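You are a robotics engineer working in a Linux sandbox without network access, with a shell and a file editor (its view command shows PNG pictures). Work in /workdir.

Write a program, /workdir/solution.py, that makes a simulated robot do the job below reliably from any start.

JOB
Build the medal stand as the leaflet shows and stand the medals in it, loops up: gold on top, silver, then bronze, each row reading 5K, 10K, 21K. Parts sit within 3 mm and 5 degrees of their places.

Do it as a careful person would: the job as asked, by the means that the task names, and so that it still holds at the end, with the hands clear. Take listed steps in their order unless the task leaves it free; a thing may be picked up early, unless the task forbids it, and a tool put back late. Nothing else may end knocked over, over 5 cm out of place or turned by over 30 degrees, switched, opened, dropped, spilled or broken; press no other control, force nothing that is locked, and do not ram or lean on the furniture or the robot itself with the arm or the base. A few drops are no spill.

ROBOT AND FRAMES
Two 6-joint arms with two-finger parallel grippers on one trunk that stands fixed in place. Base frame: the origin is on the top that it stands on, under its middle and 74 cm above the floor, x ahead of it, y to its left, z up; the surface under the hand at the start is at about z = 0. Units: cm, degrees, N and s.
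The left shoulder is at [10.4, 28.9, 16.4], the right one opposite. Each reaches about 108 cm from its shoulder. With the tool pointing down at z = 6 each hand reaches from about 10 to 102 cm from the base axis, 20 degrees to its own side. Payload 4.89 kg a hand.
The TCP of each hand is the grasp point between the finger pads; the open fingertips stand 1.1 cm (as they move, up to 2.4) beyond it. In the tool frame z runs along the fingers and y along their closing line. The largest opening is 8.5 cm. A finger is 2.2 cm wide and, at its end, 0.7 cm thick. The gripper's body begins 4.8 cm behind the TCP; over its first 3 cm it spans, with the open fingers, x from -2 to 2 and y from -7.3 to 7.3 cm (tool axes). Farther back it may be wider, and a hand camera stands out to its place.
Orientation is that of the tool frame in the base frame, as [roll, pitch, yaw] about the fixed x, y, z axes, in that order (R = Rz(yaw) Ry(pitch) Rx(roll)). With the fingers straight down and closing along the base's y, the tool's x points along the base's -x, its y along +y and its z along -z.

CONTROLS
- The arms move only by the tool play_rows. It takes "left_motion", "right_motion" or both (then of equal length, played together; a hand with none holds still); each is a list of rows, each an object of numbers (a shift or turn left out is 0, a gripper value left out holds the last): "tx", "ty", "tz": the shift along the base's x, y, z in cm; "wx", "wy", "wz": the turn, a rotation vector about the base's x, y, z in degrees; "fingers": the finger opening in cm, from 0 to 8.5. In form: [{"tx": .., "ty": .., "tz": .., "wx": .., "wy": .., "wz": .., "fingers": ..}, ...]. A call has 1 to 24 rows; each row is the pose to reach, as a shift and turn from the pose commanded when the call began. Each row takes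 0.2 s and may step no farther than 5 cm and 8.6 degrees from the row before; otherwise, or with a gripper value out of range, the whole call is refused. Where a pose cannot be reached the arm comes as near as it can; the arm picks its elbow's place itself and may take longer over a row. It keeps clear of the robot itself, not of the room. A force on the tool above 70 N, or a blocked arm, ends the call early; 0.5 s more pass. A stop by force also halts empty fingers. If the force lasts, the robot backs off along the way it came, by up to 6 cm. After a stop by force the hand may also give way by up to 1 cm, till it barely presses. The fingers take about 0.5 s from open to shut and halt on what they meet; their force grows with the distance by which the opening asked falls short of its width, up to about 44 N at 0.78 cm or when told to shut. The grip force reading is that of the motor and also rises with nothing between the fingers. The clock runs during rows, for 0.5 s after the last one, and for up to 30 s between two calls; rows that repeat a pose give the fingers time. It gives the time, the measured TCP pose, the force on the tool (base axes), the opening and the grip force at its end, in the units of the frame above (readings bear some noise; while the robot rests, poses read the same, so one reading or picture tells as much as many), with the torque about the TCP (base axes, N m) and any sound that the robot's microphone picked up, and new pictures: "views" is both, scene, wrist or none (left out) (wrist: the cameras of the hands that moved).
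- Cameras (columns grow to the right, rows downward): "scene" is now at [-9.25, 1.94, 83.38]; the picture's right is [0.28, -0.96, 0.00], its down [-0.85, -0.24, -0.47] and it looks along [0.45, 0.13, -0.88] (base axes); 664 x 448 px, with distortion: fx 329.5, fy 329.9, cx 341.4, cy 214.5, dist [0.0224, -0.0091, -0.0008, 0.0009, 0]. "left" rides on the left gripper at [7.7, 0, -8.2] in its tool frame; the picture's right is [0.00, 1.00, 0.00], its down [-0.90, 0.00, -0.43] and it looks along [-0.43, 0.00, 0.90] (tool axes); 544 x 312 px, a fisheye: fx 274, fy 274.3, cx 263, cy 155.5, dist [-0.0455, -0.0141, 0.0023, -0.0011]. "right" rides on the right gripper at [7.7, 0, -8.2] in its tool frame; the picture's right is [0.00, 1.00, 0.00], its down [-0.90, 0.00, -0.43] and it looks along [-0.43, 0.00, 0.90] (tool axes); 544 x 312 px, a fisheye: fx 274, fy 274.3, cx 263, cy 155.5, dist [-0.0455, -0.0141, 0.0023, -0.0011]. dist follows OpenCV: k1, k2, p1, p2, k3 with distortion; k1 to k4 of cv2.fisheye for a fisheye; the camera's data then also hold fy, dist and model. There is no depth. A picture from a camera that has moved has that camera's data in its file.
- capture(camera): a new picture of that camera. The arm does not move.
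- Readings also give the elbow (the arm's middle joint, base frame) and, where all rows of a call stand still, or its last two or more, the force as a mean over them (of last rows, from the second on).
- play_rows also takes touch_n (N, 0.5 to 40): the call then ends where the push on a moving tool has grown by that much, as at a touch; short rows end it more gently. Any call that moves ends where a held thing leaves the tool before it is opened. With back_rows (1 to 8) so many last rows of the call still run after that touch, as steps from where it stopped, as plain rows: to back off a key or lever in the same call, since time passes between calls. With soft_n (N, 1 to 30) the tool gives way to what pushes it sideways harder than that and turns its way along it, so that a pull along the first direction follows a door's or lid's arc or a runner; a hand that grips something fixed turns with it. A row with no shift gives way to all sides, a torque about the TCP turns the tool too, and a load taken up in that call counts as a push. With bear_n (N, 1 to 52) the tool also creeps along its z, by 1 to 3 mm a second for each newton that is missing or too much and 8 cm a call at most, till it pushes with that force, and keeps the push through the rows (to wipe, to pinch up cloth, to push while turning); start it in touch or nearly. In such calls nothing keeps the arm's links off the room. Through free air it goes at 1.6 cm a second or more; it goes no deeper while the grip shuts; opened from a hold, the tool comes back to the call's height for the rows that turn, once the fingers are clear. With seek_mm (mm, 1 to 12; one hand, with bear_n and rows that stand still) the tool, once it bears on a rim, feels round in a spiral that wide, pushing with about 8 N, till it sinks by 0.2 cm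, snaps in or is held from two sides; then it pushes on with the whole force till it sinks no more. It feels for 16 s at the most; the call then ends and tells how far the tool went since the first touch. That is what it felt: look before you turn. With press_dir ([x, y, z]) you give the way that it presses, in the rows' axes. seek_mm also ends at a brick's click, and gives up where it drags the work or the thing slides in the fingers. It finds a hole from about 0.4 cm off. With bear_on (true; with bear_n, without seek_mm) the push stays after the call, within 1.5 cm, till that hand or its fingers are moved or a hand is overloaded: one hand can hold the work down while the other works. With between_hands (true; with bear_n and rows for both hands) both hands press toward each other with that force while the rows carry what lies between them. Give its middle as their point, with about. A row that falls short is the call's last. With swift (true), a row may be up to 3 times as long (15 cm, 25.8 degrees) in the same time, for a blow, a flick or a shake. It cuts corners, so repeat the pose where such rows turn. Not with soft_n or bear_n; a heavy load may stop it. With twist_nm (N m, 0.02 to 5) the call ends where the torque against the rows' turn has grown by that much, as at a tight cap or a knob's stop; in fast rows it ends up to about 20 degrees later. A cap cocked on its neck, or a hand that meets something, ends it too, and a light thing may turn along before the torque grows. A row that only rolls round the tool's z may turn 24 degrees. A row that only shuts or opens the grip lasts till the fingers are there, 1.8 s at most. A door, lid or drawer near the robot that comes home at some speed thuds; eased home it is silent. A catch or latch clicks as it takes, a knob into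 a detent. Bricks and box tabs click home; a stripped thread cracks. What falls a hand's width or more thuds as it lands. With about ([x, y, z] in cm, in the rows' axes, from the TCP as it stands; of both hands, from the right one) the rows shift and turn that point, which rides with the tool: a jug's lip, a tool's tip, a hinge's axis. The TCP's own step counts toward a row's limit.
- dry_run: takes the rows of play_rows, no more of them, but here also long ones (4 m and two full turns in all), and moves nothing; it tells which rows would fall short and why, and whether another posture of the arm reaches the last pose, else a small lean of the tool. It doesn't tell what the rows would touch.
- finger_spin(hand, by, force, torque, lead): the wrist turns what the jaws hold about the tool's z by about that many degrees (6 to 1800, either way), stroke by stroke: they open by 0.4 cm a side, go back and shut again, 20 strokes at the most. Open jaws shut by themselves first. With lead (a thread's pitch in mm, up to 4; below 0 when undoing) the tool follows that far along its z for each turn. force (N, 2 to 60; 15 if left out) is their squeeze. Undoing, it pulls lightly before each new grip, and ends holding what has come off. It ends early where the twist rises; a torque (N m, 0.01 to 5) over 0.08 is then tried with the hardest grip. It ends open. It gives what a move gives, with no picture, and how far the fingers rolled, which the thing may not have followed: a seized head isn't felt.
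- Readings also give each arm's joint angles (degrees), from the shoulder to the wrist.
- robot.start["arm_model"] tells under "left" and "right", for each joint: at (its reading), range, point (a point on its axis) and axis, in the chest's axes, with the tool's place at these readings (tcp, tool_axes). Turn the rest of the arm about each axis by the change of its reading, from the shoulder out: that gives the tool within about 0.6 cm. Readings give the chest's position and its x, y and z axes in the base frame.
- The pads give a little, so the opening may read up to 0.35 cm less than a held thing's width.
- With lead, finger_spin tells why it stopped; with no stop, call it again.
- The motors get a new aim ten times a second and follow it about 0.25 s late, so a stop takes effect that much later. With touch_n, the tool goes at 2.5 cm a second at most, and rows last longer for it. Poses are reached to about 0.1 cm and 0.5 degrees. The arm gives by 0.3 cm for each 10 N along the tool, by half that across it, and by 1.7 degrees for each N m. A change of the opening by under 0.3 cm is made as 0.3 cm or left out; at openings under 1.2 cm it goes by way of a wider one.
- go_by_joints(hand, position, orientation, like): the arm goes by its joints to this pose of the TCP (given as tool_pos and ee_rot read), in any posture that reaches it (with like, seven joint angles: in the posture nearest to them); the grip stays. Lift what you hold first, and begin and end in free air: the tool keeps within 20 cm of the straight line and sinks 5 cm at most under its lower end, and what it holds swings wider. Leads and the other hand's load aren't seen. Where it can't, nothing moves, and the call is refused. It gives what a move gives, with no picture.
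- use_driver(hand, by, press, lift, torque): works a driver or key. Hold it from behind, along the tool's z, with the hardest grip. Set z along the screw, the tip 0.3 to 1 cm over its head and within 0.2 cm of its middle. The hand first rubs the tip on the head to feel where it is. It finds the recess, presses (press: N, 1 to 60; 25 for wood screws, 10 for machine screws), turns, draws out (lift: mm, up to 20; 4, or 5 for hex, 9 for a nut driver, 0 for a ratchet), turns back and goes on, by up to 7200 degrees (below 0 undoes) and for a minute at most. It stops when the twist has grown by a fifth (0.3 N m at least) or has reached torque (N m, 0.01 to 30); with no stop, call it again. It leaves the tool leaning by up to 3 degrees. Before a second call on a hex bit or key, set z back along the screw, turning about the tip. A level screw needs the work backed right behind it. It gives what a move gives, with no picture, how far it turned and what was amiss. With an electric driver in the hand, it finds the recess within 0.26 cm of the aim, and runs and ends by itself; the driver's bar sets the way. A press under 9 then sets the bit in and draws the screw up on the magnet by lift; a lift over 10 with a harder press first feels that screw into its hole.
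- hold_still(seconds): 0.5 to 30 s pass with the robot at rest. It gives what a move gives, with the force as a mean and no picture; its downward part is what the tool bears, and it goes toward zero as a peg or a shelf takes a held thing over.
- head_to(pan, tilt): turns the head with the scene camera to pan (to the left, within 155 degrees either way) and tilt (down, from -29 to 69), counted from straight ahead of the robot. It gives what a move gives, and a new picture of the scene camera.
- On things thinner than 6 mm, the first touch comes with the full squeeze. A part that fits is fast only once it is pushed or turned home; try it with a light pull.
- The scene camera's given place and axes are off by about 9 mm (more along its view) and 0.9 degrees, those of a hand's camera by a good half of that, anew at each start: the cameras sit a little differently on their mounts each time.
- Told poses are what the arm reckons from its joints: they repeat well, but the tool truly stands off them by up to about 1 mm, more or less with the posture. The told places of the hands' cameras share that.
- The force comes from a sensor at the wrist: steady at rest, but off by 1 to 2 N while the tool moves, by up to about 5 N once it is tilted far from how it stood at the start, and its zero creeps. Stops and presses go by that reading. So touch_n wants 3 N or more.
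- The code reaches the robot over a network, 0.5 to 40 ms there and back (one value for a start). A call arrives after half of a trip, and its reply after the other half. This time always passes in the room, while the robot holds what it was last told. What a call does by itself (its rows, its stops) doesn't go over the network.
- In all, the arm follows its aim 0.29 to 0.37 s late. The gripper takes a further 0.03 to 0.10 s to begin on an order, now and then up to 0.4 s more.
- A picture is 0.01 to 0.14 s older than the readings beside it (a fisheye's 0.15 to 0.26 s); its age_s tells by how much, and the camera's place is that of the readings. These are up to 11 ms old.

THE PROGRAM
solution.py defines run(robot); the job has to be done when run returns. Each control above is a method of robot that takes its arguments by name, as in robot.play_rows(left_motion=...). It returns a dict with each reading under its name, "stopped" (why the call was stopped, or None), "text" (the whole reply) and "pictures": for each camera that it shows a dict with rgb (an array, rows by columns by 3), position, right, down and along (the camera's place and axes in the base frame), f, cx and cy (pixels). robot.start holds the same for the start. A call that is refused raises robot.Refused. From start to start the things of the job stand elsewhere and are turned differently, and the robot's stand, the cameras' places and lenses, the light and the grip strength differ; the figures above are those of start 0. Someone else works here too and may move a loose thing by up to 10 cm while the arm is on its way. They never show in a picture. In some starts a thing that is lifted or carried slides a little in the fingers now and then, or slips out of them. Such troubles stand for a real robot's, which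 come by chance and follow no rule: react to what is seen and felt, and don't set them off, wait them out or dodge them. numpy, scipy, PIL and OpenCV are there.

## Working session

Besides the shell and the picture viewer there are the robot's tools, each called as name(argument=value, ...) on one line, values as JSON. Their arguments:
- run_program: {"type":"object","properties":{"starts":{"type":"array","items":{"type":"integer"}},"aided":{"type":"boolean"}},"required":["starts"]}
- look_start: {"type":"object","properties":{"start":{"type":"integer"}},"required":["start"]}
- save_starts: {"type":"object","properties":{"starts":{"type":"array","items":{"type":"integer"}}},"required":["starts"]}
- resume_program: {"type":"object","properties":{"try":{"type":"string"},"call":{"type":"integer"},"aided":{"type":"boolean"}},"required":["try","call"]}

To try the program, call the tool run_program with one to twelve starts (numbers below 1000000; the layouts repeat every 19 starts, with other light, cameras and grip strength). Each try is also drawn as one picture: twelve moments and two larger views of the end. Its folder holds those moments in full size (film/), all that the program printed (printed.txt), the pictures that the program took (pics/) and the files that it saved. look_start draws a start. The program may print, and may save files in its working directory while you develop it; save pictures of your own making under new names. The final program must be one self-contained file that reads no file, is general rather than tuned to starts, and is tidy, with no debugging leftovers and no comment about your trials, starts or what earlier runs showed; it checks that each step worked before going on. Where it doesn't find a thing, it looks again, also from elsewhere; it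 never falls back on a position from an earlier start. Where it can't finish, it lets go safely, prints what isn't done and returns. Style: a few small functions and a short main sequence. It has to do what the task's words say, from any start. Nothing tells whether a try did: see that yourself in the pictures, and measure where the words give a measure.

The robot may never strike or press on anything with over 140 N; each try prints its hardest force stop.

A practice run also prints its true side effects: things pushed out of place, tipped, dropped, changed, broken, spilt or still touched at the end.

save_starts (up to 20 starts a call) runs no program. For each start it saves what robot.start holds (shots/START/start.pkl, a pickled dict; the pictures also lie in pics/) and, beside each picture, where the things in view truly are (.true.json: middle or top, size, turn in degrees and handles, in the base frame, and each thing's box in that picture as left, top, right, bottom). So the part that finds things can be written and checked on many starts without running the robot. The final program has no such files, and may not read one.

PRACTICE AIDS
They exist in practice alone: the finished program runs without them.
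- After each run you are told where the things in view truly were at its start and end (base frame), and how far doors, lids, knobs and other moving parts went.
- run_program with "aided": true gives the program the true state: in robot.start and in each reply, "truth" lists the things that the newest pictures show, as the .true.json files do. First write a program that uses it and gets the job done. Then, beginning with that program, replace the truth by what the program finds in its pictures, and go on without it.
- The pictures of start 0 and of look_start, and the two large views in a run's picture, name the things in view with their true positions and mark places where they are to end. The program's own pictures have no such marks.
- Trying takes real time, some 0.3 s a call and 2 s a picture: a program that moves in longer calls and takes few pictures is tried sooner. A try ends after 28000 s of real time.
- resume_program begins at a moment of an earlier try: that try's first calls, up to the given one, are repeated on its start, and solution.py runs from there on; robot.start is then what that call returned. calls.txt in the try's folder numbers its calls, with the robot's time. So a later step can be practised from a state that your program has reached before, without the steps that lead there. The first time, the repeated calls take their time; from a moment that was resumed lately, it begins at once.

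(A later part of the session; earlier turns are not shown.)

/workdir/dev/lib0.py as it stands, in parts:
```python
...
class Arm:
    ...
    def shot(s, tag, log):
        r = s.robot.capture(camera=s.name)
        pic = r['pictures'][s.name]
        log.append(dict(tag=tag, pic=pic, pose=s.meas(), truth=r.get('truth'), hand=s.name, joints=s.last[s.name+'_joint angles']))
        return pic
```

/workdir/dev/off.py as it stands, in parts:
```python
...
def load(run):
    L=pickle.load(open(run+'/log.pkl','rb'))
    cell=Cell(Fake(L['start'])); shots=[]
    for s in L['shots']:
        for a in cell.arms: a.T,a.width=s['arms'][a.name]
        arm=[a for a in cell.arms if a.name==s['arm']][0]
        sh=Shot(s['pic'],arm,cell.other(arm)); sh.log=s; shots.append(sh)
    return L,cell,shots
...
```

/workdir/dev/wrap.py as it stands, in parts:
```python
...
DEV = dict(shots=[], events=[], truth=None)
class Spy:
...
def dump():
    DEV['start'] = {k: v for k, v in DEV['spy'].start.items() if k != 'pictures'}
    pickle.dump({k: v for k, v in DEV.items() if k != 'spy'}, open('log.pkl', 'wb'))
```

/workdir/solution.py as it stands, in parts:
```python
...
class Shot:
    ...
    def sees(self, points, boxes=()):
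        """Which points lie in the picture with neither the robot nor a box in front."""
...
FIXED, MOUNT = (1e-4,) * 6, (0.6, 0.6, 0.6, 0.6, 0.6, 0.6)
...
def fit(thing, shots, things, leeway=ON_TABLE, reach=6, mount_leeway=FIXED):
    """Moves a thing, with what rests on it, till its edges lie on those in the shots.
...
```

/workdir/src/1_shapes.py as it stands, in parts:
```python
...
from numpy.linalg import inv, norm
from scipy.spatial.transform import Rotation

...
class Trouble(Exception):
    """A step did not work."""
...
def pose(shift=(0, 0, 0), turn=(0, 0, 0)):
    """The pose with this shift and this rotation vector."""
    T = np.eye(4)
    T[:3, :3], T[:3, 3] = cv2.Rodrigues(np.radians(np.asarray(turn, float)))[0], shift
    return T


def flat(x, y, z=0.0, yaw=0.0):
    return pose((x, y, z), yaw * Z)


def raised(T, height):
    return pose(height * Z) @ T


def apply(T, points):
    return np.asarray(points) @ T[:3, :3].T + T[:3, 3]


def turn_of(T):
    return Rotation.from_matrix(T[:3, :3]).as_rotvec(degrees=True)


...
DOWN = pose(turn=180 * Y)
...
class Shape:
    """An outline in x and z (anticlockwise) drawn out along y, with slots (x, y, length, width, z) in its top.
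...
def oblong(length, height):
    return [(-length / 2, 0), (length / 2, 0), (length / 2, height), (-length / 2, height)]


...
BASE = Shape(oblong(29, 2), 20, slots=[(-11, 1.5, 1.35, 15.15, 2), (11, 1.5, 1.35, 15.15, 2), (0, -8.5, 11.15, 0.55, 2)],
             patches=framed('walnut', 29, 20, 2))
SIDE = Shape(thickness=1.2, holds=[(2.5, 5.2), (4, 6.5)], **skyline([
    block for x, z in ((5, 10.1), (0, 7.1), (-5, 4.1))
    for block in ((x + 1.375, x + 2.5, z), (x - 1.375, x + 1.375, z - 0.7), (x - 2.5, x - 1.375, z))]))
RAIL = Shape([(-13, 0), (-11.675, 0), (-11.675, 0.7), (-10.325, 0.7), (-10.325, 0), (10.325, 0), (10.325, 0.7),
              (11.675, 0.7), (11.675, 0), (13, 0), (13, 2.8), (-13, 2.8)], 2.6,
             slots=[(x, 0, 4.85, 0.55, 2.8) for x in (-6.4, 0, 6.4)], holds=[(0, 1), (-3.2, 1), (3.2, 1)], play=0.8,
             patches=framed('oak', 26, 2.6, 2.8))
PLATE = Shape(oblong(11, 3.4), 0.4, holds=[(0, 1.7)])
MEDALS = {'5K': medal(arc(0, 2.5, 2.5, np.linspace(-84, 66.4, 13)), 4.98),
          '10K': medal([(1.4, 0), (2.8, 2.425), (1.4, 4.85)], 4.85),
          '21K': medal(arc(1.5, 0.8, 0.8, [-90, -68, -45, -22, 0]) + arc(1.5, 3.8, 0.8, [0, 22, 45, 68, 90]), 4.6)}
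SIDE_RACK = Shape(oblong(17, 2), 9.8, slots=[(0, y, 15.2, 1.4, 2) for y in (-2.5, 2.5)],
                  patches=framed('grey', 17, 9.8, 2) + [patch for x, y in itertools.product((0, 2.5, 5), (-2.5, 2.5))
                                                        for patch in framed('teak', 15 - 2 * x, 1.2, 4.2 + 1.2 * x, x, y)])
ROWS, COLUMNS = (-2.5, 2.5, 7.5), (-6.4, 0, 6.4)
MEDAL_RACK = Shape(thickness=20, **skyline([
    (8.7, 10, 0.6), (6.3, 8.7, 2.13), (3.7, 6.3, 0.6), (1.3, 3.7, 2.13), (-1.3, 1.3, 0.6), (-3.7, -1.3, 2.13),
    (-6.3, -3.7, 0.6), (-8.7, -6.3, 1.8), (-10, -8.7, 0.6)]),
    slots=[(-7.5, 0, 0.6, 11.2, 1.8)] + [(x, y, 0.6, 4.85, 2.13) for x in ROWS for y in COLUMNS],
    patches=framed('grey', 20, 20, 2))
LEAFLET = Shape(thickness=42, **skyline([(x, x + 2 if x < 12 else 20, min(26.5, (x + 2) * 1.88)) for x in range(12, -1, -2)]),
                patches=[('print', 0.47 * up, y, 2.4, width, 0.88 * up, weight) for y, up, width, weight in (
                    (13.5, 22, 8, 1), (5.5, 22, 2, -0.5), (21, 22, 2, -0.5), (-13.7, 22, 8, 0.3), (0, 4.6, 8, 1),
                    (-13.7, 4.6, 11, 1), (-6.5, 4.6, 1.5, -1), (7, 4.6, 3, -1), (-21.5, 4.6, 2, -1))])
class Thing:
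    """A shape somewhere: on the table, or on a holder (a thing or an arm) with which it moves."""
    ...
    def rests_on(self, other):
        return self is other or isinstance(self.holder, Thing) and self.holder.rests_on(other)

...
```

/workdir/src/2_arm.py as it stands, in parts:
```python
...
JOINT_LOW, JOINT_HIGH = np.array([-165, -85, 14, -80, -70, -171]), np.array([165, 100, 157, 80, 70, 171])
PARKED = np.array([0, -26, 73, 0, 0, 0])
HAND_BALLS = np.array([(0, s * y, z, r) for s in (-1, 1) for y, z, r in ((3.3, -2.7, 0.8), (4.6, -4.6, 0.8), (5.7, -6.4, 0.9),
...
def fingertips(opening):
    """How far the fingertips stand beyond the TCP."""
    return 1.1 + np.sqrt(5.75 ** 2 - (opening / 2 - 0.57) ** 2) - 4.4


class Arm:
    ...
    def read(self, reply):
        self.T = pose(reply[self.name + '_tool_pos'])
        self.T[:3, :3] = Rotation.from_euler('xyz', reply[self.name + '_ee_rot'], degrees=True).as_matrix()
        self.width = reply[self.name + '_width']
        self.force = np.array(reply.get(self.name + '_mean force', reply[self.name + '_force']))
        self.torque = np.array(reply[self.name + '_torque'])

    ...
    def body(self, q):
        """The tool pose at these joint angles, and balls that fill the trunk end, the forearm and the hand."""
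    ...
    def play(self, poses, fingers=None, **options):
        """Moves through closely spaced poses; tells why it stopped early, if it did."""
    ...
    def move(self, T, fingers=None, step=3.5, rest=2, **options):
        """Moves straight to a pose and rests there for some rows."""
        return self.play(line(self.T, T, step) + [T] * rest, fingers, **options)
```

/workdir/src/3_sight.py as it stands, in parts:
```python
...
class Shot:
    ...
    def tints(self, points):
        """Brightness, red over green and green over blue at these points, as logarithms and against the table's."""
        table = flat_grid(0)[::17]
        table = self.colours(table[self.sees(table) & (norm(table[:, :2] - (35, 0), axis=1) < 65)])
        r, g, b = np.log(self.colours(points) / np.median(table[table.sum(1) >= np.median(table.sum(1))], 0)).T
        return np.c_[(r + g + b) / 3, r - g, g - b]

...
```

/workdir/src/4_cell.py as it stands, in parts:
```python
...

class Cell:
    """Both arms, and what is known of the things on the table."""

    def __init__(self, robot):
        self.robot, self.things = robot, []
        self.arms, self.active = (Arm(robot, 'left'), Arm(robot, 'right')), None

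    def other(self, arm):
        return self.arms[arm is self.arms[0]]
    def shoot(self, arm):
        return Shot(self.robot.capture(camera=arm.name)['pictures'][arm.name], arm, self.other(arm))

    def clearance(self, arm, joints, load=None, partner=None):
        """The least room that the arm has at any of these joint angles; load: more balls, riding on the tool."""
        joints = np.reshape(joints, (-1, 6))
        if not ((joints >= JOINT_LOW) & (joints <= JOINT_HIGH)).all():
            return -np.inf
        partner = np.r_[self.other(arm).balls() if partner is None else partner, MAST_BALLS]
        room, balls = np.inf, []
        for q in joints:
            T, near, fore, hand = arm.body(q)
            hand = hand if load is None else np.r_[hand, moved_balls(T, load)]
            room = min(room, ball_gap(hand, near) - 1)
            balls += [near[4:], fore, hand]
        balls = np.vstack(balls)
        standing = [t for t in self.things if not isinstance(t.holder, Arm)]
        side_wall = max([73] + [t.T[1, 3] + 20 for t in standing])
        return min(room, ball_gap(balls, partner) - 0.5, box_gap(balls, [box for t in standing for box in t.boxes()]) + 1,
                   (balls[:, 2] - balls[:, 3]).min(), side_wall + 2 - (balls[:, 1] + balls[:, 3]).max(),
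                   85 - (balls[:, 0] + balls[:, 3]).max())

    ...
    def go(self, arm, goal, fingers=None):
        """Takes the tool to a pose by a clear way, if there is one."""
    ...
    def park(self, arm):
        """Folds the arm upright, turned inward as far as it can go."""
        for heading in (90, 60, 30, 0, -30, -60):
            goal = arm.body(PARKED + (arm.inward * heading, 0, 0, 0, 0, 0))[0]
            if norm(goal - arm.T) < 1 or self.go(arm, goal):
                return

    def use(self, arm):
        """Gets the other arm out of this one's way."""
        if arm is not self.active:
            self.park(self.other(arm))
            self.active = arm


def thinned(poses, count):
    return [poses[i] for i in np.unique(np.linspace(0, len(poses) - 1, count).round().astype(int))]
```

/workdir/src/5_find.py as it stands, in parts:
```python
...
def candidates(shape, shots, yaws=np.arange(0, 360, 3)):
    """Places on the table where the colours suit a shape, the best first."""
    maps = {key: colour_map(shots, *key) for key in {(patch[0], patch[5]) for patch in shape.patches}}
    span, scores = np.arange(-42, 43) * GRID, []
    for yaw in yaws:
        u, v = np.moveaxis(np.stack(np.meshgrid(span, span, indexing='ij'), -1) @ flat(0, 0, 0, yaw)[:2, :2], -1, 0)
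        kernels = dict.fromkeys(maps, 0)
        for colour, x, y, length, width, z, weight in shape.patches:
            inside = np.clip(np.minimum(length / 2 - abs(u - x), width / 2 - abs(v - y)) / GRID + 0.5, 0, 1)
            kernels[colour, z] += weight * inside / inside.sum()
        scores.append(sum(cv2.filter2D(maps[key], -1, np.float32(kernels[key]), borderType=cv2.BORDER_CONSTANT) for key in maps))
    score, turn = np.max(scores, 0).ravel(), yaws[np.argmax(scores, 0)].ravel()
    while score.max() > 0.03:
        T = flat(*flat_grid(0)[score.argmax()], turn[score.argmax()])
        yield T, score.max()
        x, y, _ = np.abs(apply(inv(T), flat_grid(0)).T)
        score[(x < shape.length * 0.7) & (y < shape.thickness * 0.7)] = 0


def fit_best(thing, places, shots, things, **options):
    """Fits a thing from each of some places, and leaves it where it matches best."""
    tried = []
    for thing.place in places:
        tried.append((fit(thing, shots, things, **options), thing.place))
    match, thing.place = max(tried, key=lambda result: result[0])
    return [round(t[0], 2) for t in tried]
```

```bash
cd /workdir && python - <<'E'
p='src/5_find.py'; s=open(p).read()
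s=s.replace("yield T, score.max()","yield T")
s=s[:s.index('def fit_best')]+'''def fit_best(thing, places, shots, things, **options):
    """Fits a thing from each of some places, and leaves it where it matches best."""
    tried, arm, mount = [], shots[0].arm, shots[0].arm.mount
    for thing.place in places:
        arm.mount = mount
        tried.append((fit(thing, shots, things, **options), thing.place, arm.mount))
    match, thing.place, arm.mount = max(tried, key=lambda result: result[0])
    return match


def turns(T, count):
    return [T @ flat(0, 0, 0, yaw) for yaw in np.arange(count) * 360 / count]


def locate(cell, thing, shots, count=1, **options):
    """Finds a thing on the table, trying so many ways round; tells how well it matches."""
    others = [t.T for t in cell.things if t.shape is thing.shape and t is not thing]
    best = 0, thing.place
    for T in itertools.islice(candidates(thing.shape, shots), 5):
        if all(norm((inv(other) @ T)[:2, 3] / (12, 1.8)) > 1 for other in others):
            match = fit_best(thing, turns(T, count), shots, cell.things, **options)
            best = max(best, (match, thing.place), key=lambda result: result[0])
            if match > 0.65:
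                break
    thing.place = best[1]
    return best[0]


def survey(cell, kit, shift):
    """Looks over the table with each hand, learns how its camera sits, and finds the things."""
    cell.things, shots = [Thing('unknown', Shape(oblong(40, 27), 150), flat(60, 0)), kit.base], []
    for arm in cell.arms[::-1]:
        cell.use(arm)
        own = [cell.shoot(arm) for x, y in ((30, 55), (30, 25), (52, 10), (30, -5))
               if cell.go(arm, flat(x + shift, shift - arm.inward * y, 48) @ pose(turn=15 * Y) @ DOWN, 1.2)]
        place = next(candidates(BASE, own))
        cell.things = [kit.base]
        joints = arm.joints(flat(*place[:2, 3], 31) @ DOWN)
        own += [cell.shoot(arm) for spin in (120, 0, -120) if cell.go(arm, arm.body(np.r_[joints[:5], spin])[0])]
        match = fit_best(kit.base, turns(place, 2), own, cell.things, reach=20, mount_leeway=MOUNT)
        print('base', round(match, 2))
        shots += own
        cell.things = [Thing('unknown', Shape(oblong(40, 27), 150), flat(60, 0)), kit.base]
    cell.things = [kit.base, Thing('leaflet', LEAFLET, next(candidates(LEAFLET, shots, np.arange(-60, 61, 3))))]
    for thing, count in [(kit.side_rack, 2), (kit.medal_rack, 4)] + [(rail, 1) for rail in kit.rails]:
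        cell.things += [t for t in kit.all if t.rests_on(thing)]
        print(thing.name, round(locate(cell, thing, shots, count, reach=9), 2))


METALS = {'gold': (0.24, 0.95), 'silver': (-0.04, -0.09), 'bronze': (0.5, 0.5)}
MEDAL_FACE = np.array([(x, 0, z) for x in np.arange(-1.2, 1.3, 0.3) for z in np.arange(2.2, 4.3, 0.3)])
SEATED = (0.1, 0.1, 0.05, 0.3, 0.3, 0.5)


def read_medals(cell, kit):
    """Tells each medal's metal by its colour and its race by its outline."""
    rack = kit.medal_rack
    shots = [cell.view(rack.T[:3, 3] + 3 * Z, apply(rack.T, eye)) for eye in ((-17, 0, 22), (17, 0, 22))]
    shots = [shot for shot in shots if shot]
    print('rack', len(shots), round(fit_best(rack, turns(rack.T, 2), shots, cell.things), 2))
    kinds, costs = list(itertools.product(METALS, MEDALS)), []
    for thing in kit.medals:
        face, boxes = apply(thing.T, MEDAL_FACE), [box for t in cell.things if t is not thing for box in t.boxes()]
        tint = np.median(np.vstack([shot.tints(face)[shot.sees(face, boxes)] for shot in shots]), 0)
        matches, place = {}, thing.place
        for race, thing.shape in MEDALS.items():
            matches[race], thing.place = fit(thing, shots, cell.things, SEATED, 3), place
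        print(tint.round(2), np.round(list(matches.values()), 2))
        costs.append([norm(tint[1:] - METALS[metal]) - matches[race] for metal, race in kinds])
    for thing, kind in zip(kit.medals, linear_sum_assignment(costs)[1]):
        thing.name, thing.shape = '%s %s medal' % kinds[kind], MEDALS[kinds[kind][1]]
'''
open(p,'w').write(s)

p='src/1_shapes.py'; s=open(p).read()
s=s.replace("from scipy.spatial","from scipy.optimize import linear_sum_assignment\nfrom scipy.spatial")
s+='''

class Kit:
    """The things of the job, with the parts in their racks; where they are on the table has yet to be seen."""

    def __init__(self):
        unseen = flat(0, 0, -100)
        self.base = Thing('base', BASE, unseen)
        self.rails = [Thing('rail', RAIL, unseen) for _ in range(3)]
        self.side_rack, self.medal_rack = Thing('side rack', SIDE_RACK, unseen), Thing('medal rack', MEDAL_RACK, unseen)
        self.sides = [Thing('side', SIDE, flat(0, y, 1), self.side_rack) for y in (2.5, -2.5)]
        self.plate = Thing('title plate', PLATE, flat(-7.5, 0, 0.6, -90), self.medal_rack)
        self.medals = [Thing('medal', MEDALS['5K'], flat(x, y, 0.6, -90), self.medal_rack) for x in ROWS for y in COLUMNS]
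        self.all = [self.base, self.side_rack, self.medal_rack, self.plate, *self.rails, *self.sides, *self.medals]
'''
open(p,'w').write(s)

p='src/2_arm.py'; s=open(p).read()
s=s.replace("PARKED = ","CAMERA = pose((7.7, 0, -8.2), -25.5 * Y) @ flat(0, 0, 0, 90)\nPARKED = ")
open(p,'w').write(s)

p='src/4_cell.py'; s=open(p).read()
s=s.replace('''

def thinned''','''
    def view(self, target, eye):
        """A picture of a point from about this place, by whichever hand gets there best; None if neither does."""
        options = []
        for arm, yaw, tilt in itertools.product(self.arms, range(0, 360, 20), (0, 20, -20)):
            T = flat(*eye, yaw) @ pose(turn=tilt * Y) @ DOWN @ pose(-CAMERA[:3, 3])
            x, y, z = apply(inv(T @ CAMERA), target)
            across, down, joints = np.degrees(np.arctan2(x, z)), np.degrees(np.arctan2(y, z)), arm.joints(T)
            if abs(across) < 45 and -25 < down < 8 and not any(t.holder is arm for t in self.things) \\
                    and self.clearance(arm, joints, self.load(arm), NOTHING) > 1.5:
                travel = np.abs(joints - arm.joints(arm.T)).max() if arm is self.active else 400
                options.append((abs(down + 10) + 0.3 * abs(across) + 0.2 * abs(tilt) + 0.1 * travel, arm, T))
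        for _, arm, T in sorted(options, key=lambda option: option[0])[:6]:
            self.use(arm)
            if self.go(arm, T):
                return self.shoot(arm)


def thinned''')
s=s.replace("class Cell:","NOTHING = np.zeros((0, 4))\n\n\nclass Cell:")
open(p,'w').write(s)
E
cat > src/6_handle.py <<'E'


# ---------------------------------------------------------------- handling parts

class Seat:
    """Where a part belongs: its place on a holder, how deep it goes in there, and whether either way round will do."""

    def __init__(self, holder, place, depth, reversible):
        self.holder, self.place, self.depth, self.reversible = holder, place, depth, reversible

    @property
    def T(self):
        return self.holder.T @ self.place


def grips(shape):
    """Tool poses in a part's frame, each with a cost."""
    for tilt, (x, z), flip in itertools.product((0, 12, -12, 24, -24, 36, -36), shape.holds, (0, 180)):
        tips = flat(x, 0, z + 1.1 * abs(np.sin(np.radians(tilt))), flip) @ pose(turn=tilt * Y) @ DOWN
        yield tips @ flat(0, 0, -fingertips(shape.thickness)), abs(tilt) / 30 + abs(x - shape.holds[0][0]) / 6


HOVER = 7


def room_at(cell, arm, T, part=None):
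    """The arm's room at a tool pose and above it, with the other arm out of the way."""
    return cell.clearance(arm, [arm.joints(raised(T, h)) for h in (0, HOVER / 2, HOVER)], partner=NOTHING, ignore=part)


def ways(cell, part, seat):
    """Arms, grips and turns of the seat by which a part can be taken to it, the roomiest first."""
    found = []
    for arm, (grip, cost) in itertools.product(cell.arms, grips(part.shape)):
        room = room_at(cell, arm, part.T @ grip, part)
        for turn in (0, 180)[:1 + seat.reversible] if room > 0 else ():
            least = min(room, room_at(cell, arm, seat.T @ flat(0, 0, 0, turn) @ grip, part))
            if least > 0:
                found.append((min(least, 2.5) - cost - (turn > 0) * 0.2 + (arm is cell.active) * 0.3, arm, grip, turn))
    return [way[1:] for way in sorted(found, key=lambda way: -way[0])]


def root_of(thing):
    return root_of(thing.holder) if thing.holder else thing


def look_at(cell, shot, thing):
    root = root_of(thing)
    before = root.T
    match = [fit(root, [shot], cell.things)]
    if thing is not root:
        match.append(fit(thing, [shot], cell.things, SEATED, 3))
    print(' look', thing.name, np.round(match, 2), (root.T - before)[:3, 3].round(2), thing.place[:3, 3].round(2))
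    return match[0]


def take(cell, arm, part, grip):
    arm.move(raised(part.T @ grip, 3), step=2, rest=0)
    stopped = arm.move(part.T @ grip, step=0.5, touch_n=6)
    arm.play([arm.T] * 2, 0)
    print(' take', stopped, arm.width)
    actual = inv(part.T) @ arm.T @ inv(grip)
    part.place, part.holder = inv(flat(actual[0, 3], 0, actual[2, 3]) @ grip), arm
    arm.move(raised(arm.T, 3), step=0.6, rest=0)


def put(cell, arm, part, seat, turn):
    look_at(cell, cell.shoot(arm), seat.holder)
    goal = seat.T @ flat(0, 0, 0, turn) @ inv(part.place)
    arm.move(raised(goal, seat.depth + 0.6), step=0.5, touch_n=5)
    arm.move(raised(goal, -0.3), step=0.12, rest=0, touch_n=3.5)
    print(' put', np.round((inv(seat.T) @ part.T)[:3, 3], 2), arm.width)
    if (arm.T - goal)[2, 3] > 0.2:
        arm.play([arm.T] * 3, bear_n=8, seek_mm=4, press_dir=[0, 0, -1])
        print(' seek', np.round((inv(seat.T) @ part.T)[:3, 3], 2), DEV['events'][-1][3].split('\n')[-1])
    part.put(seat.T @ flat(0, 0, 0, turn), seat.holder)
    arm.play([arm.T] * 2, part.shape.opening)
    arm.move(raised(arm.T, HOVER), step=1.5)
    look_at(cell, cell.shoot(arm), part)


def install(cell, part, seat):
    for attempt in range(3):
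        options = ways(cell, part, seat)
        for arm, grip, turn in options:
            cell.use(arm)
            if cell.go(arm, raised(part.T @ grip, HOVER), part.shape.opening):
                break
        else:
            raise Trouble('no way')
        print(part.name, len(options), arm.name, np.round(turn_of(grip @ DOWN)), turn)
        if look_at(cell, cell.shoot(arm), part) > 0.4:
            break
        root = root_of(part)
        shots = [cell.view(root.T[:3, 3], root.T[:3, 3] + (dx, 0, 45)) for dx in (-10, 10)]
        print('MOVED?', locate(cell, root, [s for s in shots if s], {RAIL: 1, MEDAL_RACK: 4}.get(root.shape, 2), reach=9))
    take(cell, arm, part, grip)
    if not cell.go(arm, raised(seat.T @ flat(0, 0, 0, turn) @ inv(part.place), seat.depth + 2.5)):
        raise Trouble('no way there')
    if arm.width < part.shape.thickness - 0.2:
        cell.shoot(arm)
        raise Trouble('lost')
    put(cell, arm, part, seat, turn)
E
sed -i 's/def clearance(self, arm, joints, load=None, partner=None):/def clearance(self, arm, joints, load=None, partner=None, ignore=None):/; s/standing = \[t for t in self.things if not isinstance(t.holder, Arm)\]/standing = [t for t in self.things if not isinstance(t.holder, Arm) and t is not ignore]/' src/4_cell.py
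cat > dev/e6.py <<'E'

def run(robot):
    cell, kit = Cell(Spy(robot)), Kit()
    try:
        for arm in cell.arms:
            arm.move(raised(arm.T, max(0, 42 - arm.T[2, 3])), 1.2)
        survey(cell, kit, 0)
        read_medals(cell, kit)
        base = kit.base
        steps = [(side, Seat(base, flat(x, 1.5, 1, 90), 1, False)) for side, x in zip(kit.sides, (-11, 11))]
        steps += [(kit.plate, Seat(base, flat(0, -8.5, 1), 1, True))]
        steps += [(rail, Seat(base, flat(0, y, z), 1.4, True)) for rail, y, z in zip(kit.rails, (-3.5, 1.5, 6.5), (3.7, 6.7, 9.7))]
        for part, seat in steps:
            install(cell, part, seat)
        medals = {m.name: m for m in kit.medals}
        for metal, rail in zip(METALS, kit.rails[::-1]):
            for race, x in zip(MEDALS, COLUMNS):
                s = np.sign(rail.place[0, 0])
                install(cell, medals[f'{metal} {race} medal'], Seat(rail, flat(s * x, 0, 1.3, 90 - 90 * s), 1.5, True))
        cell.park(cell.active)
    except Exception:
        traceback.print_exc()
    finally:
        dump()
        print('\n' * 60)
E
cat src/[1-6]*.py dev/wrap.py dev/e6.py > solution.py; python - <<'E'
exec(open('/workdir/dev/off.py').read())
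print(CAMERA)
E
```

```text
[[ 0.    -0.903 -0.431  7.7  ]
 [ 1.     0.     0.     0.   ]
 [ 0.    -0.431  0.903 -8.2  ]
 [ 0.     0.     0.     1.   ]]
```

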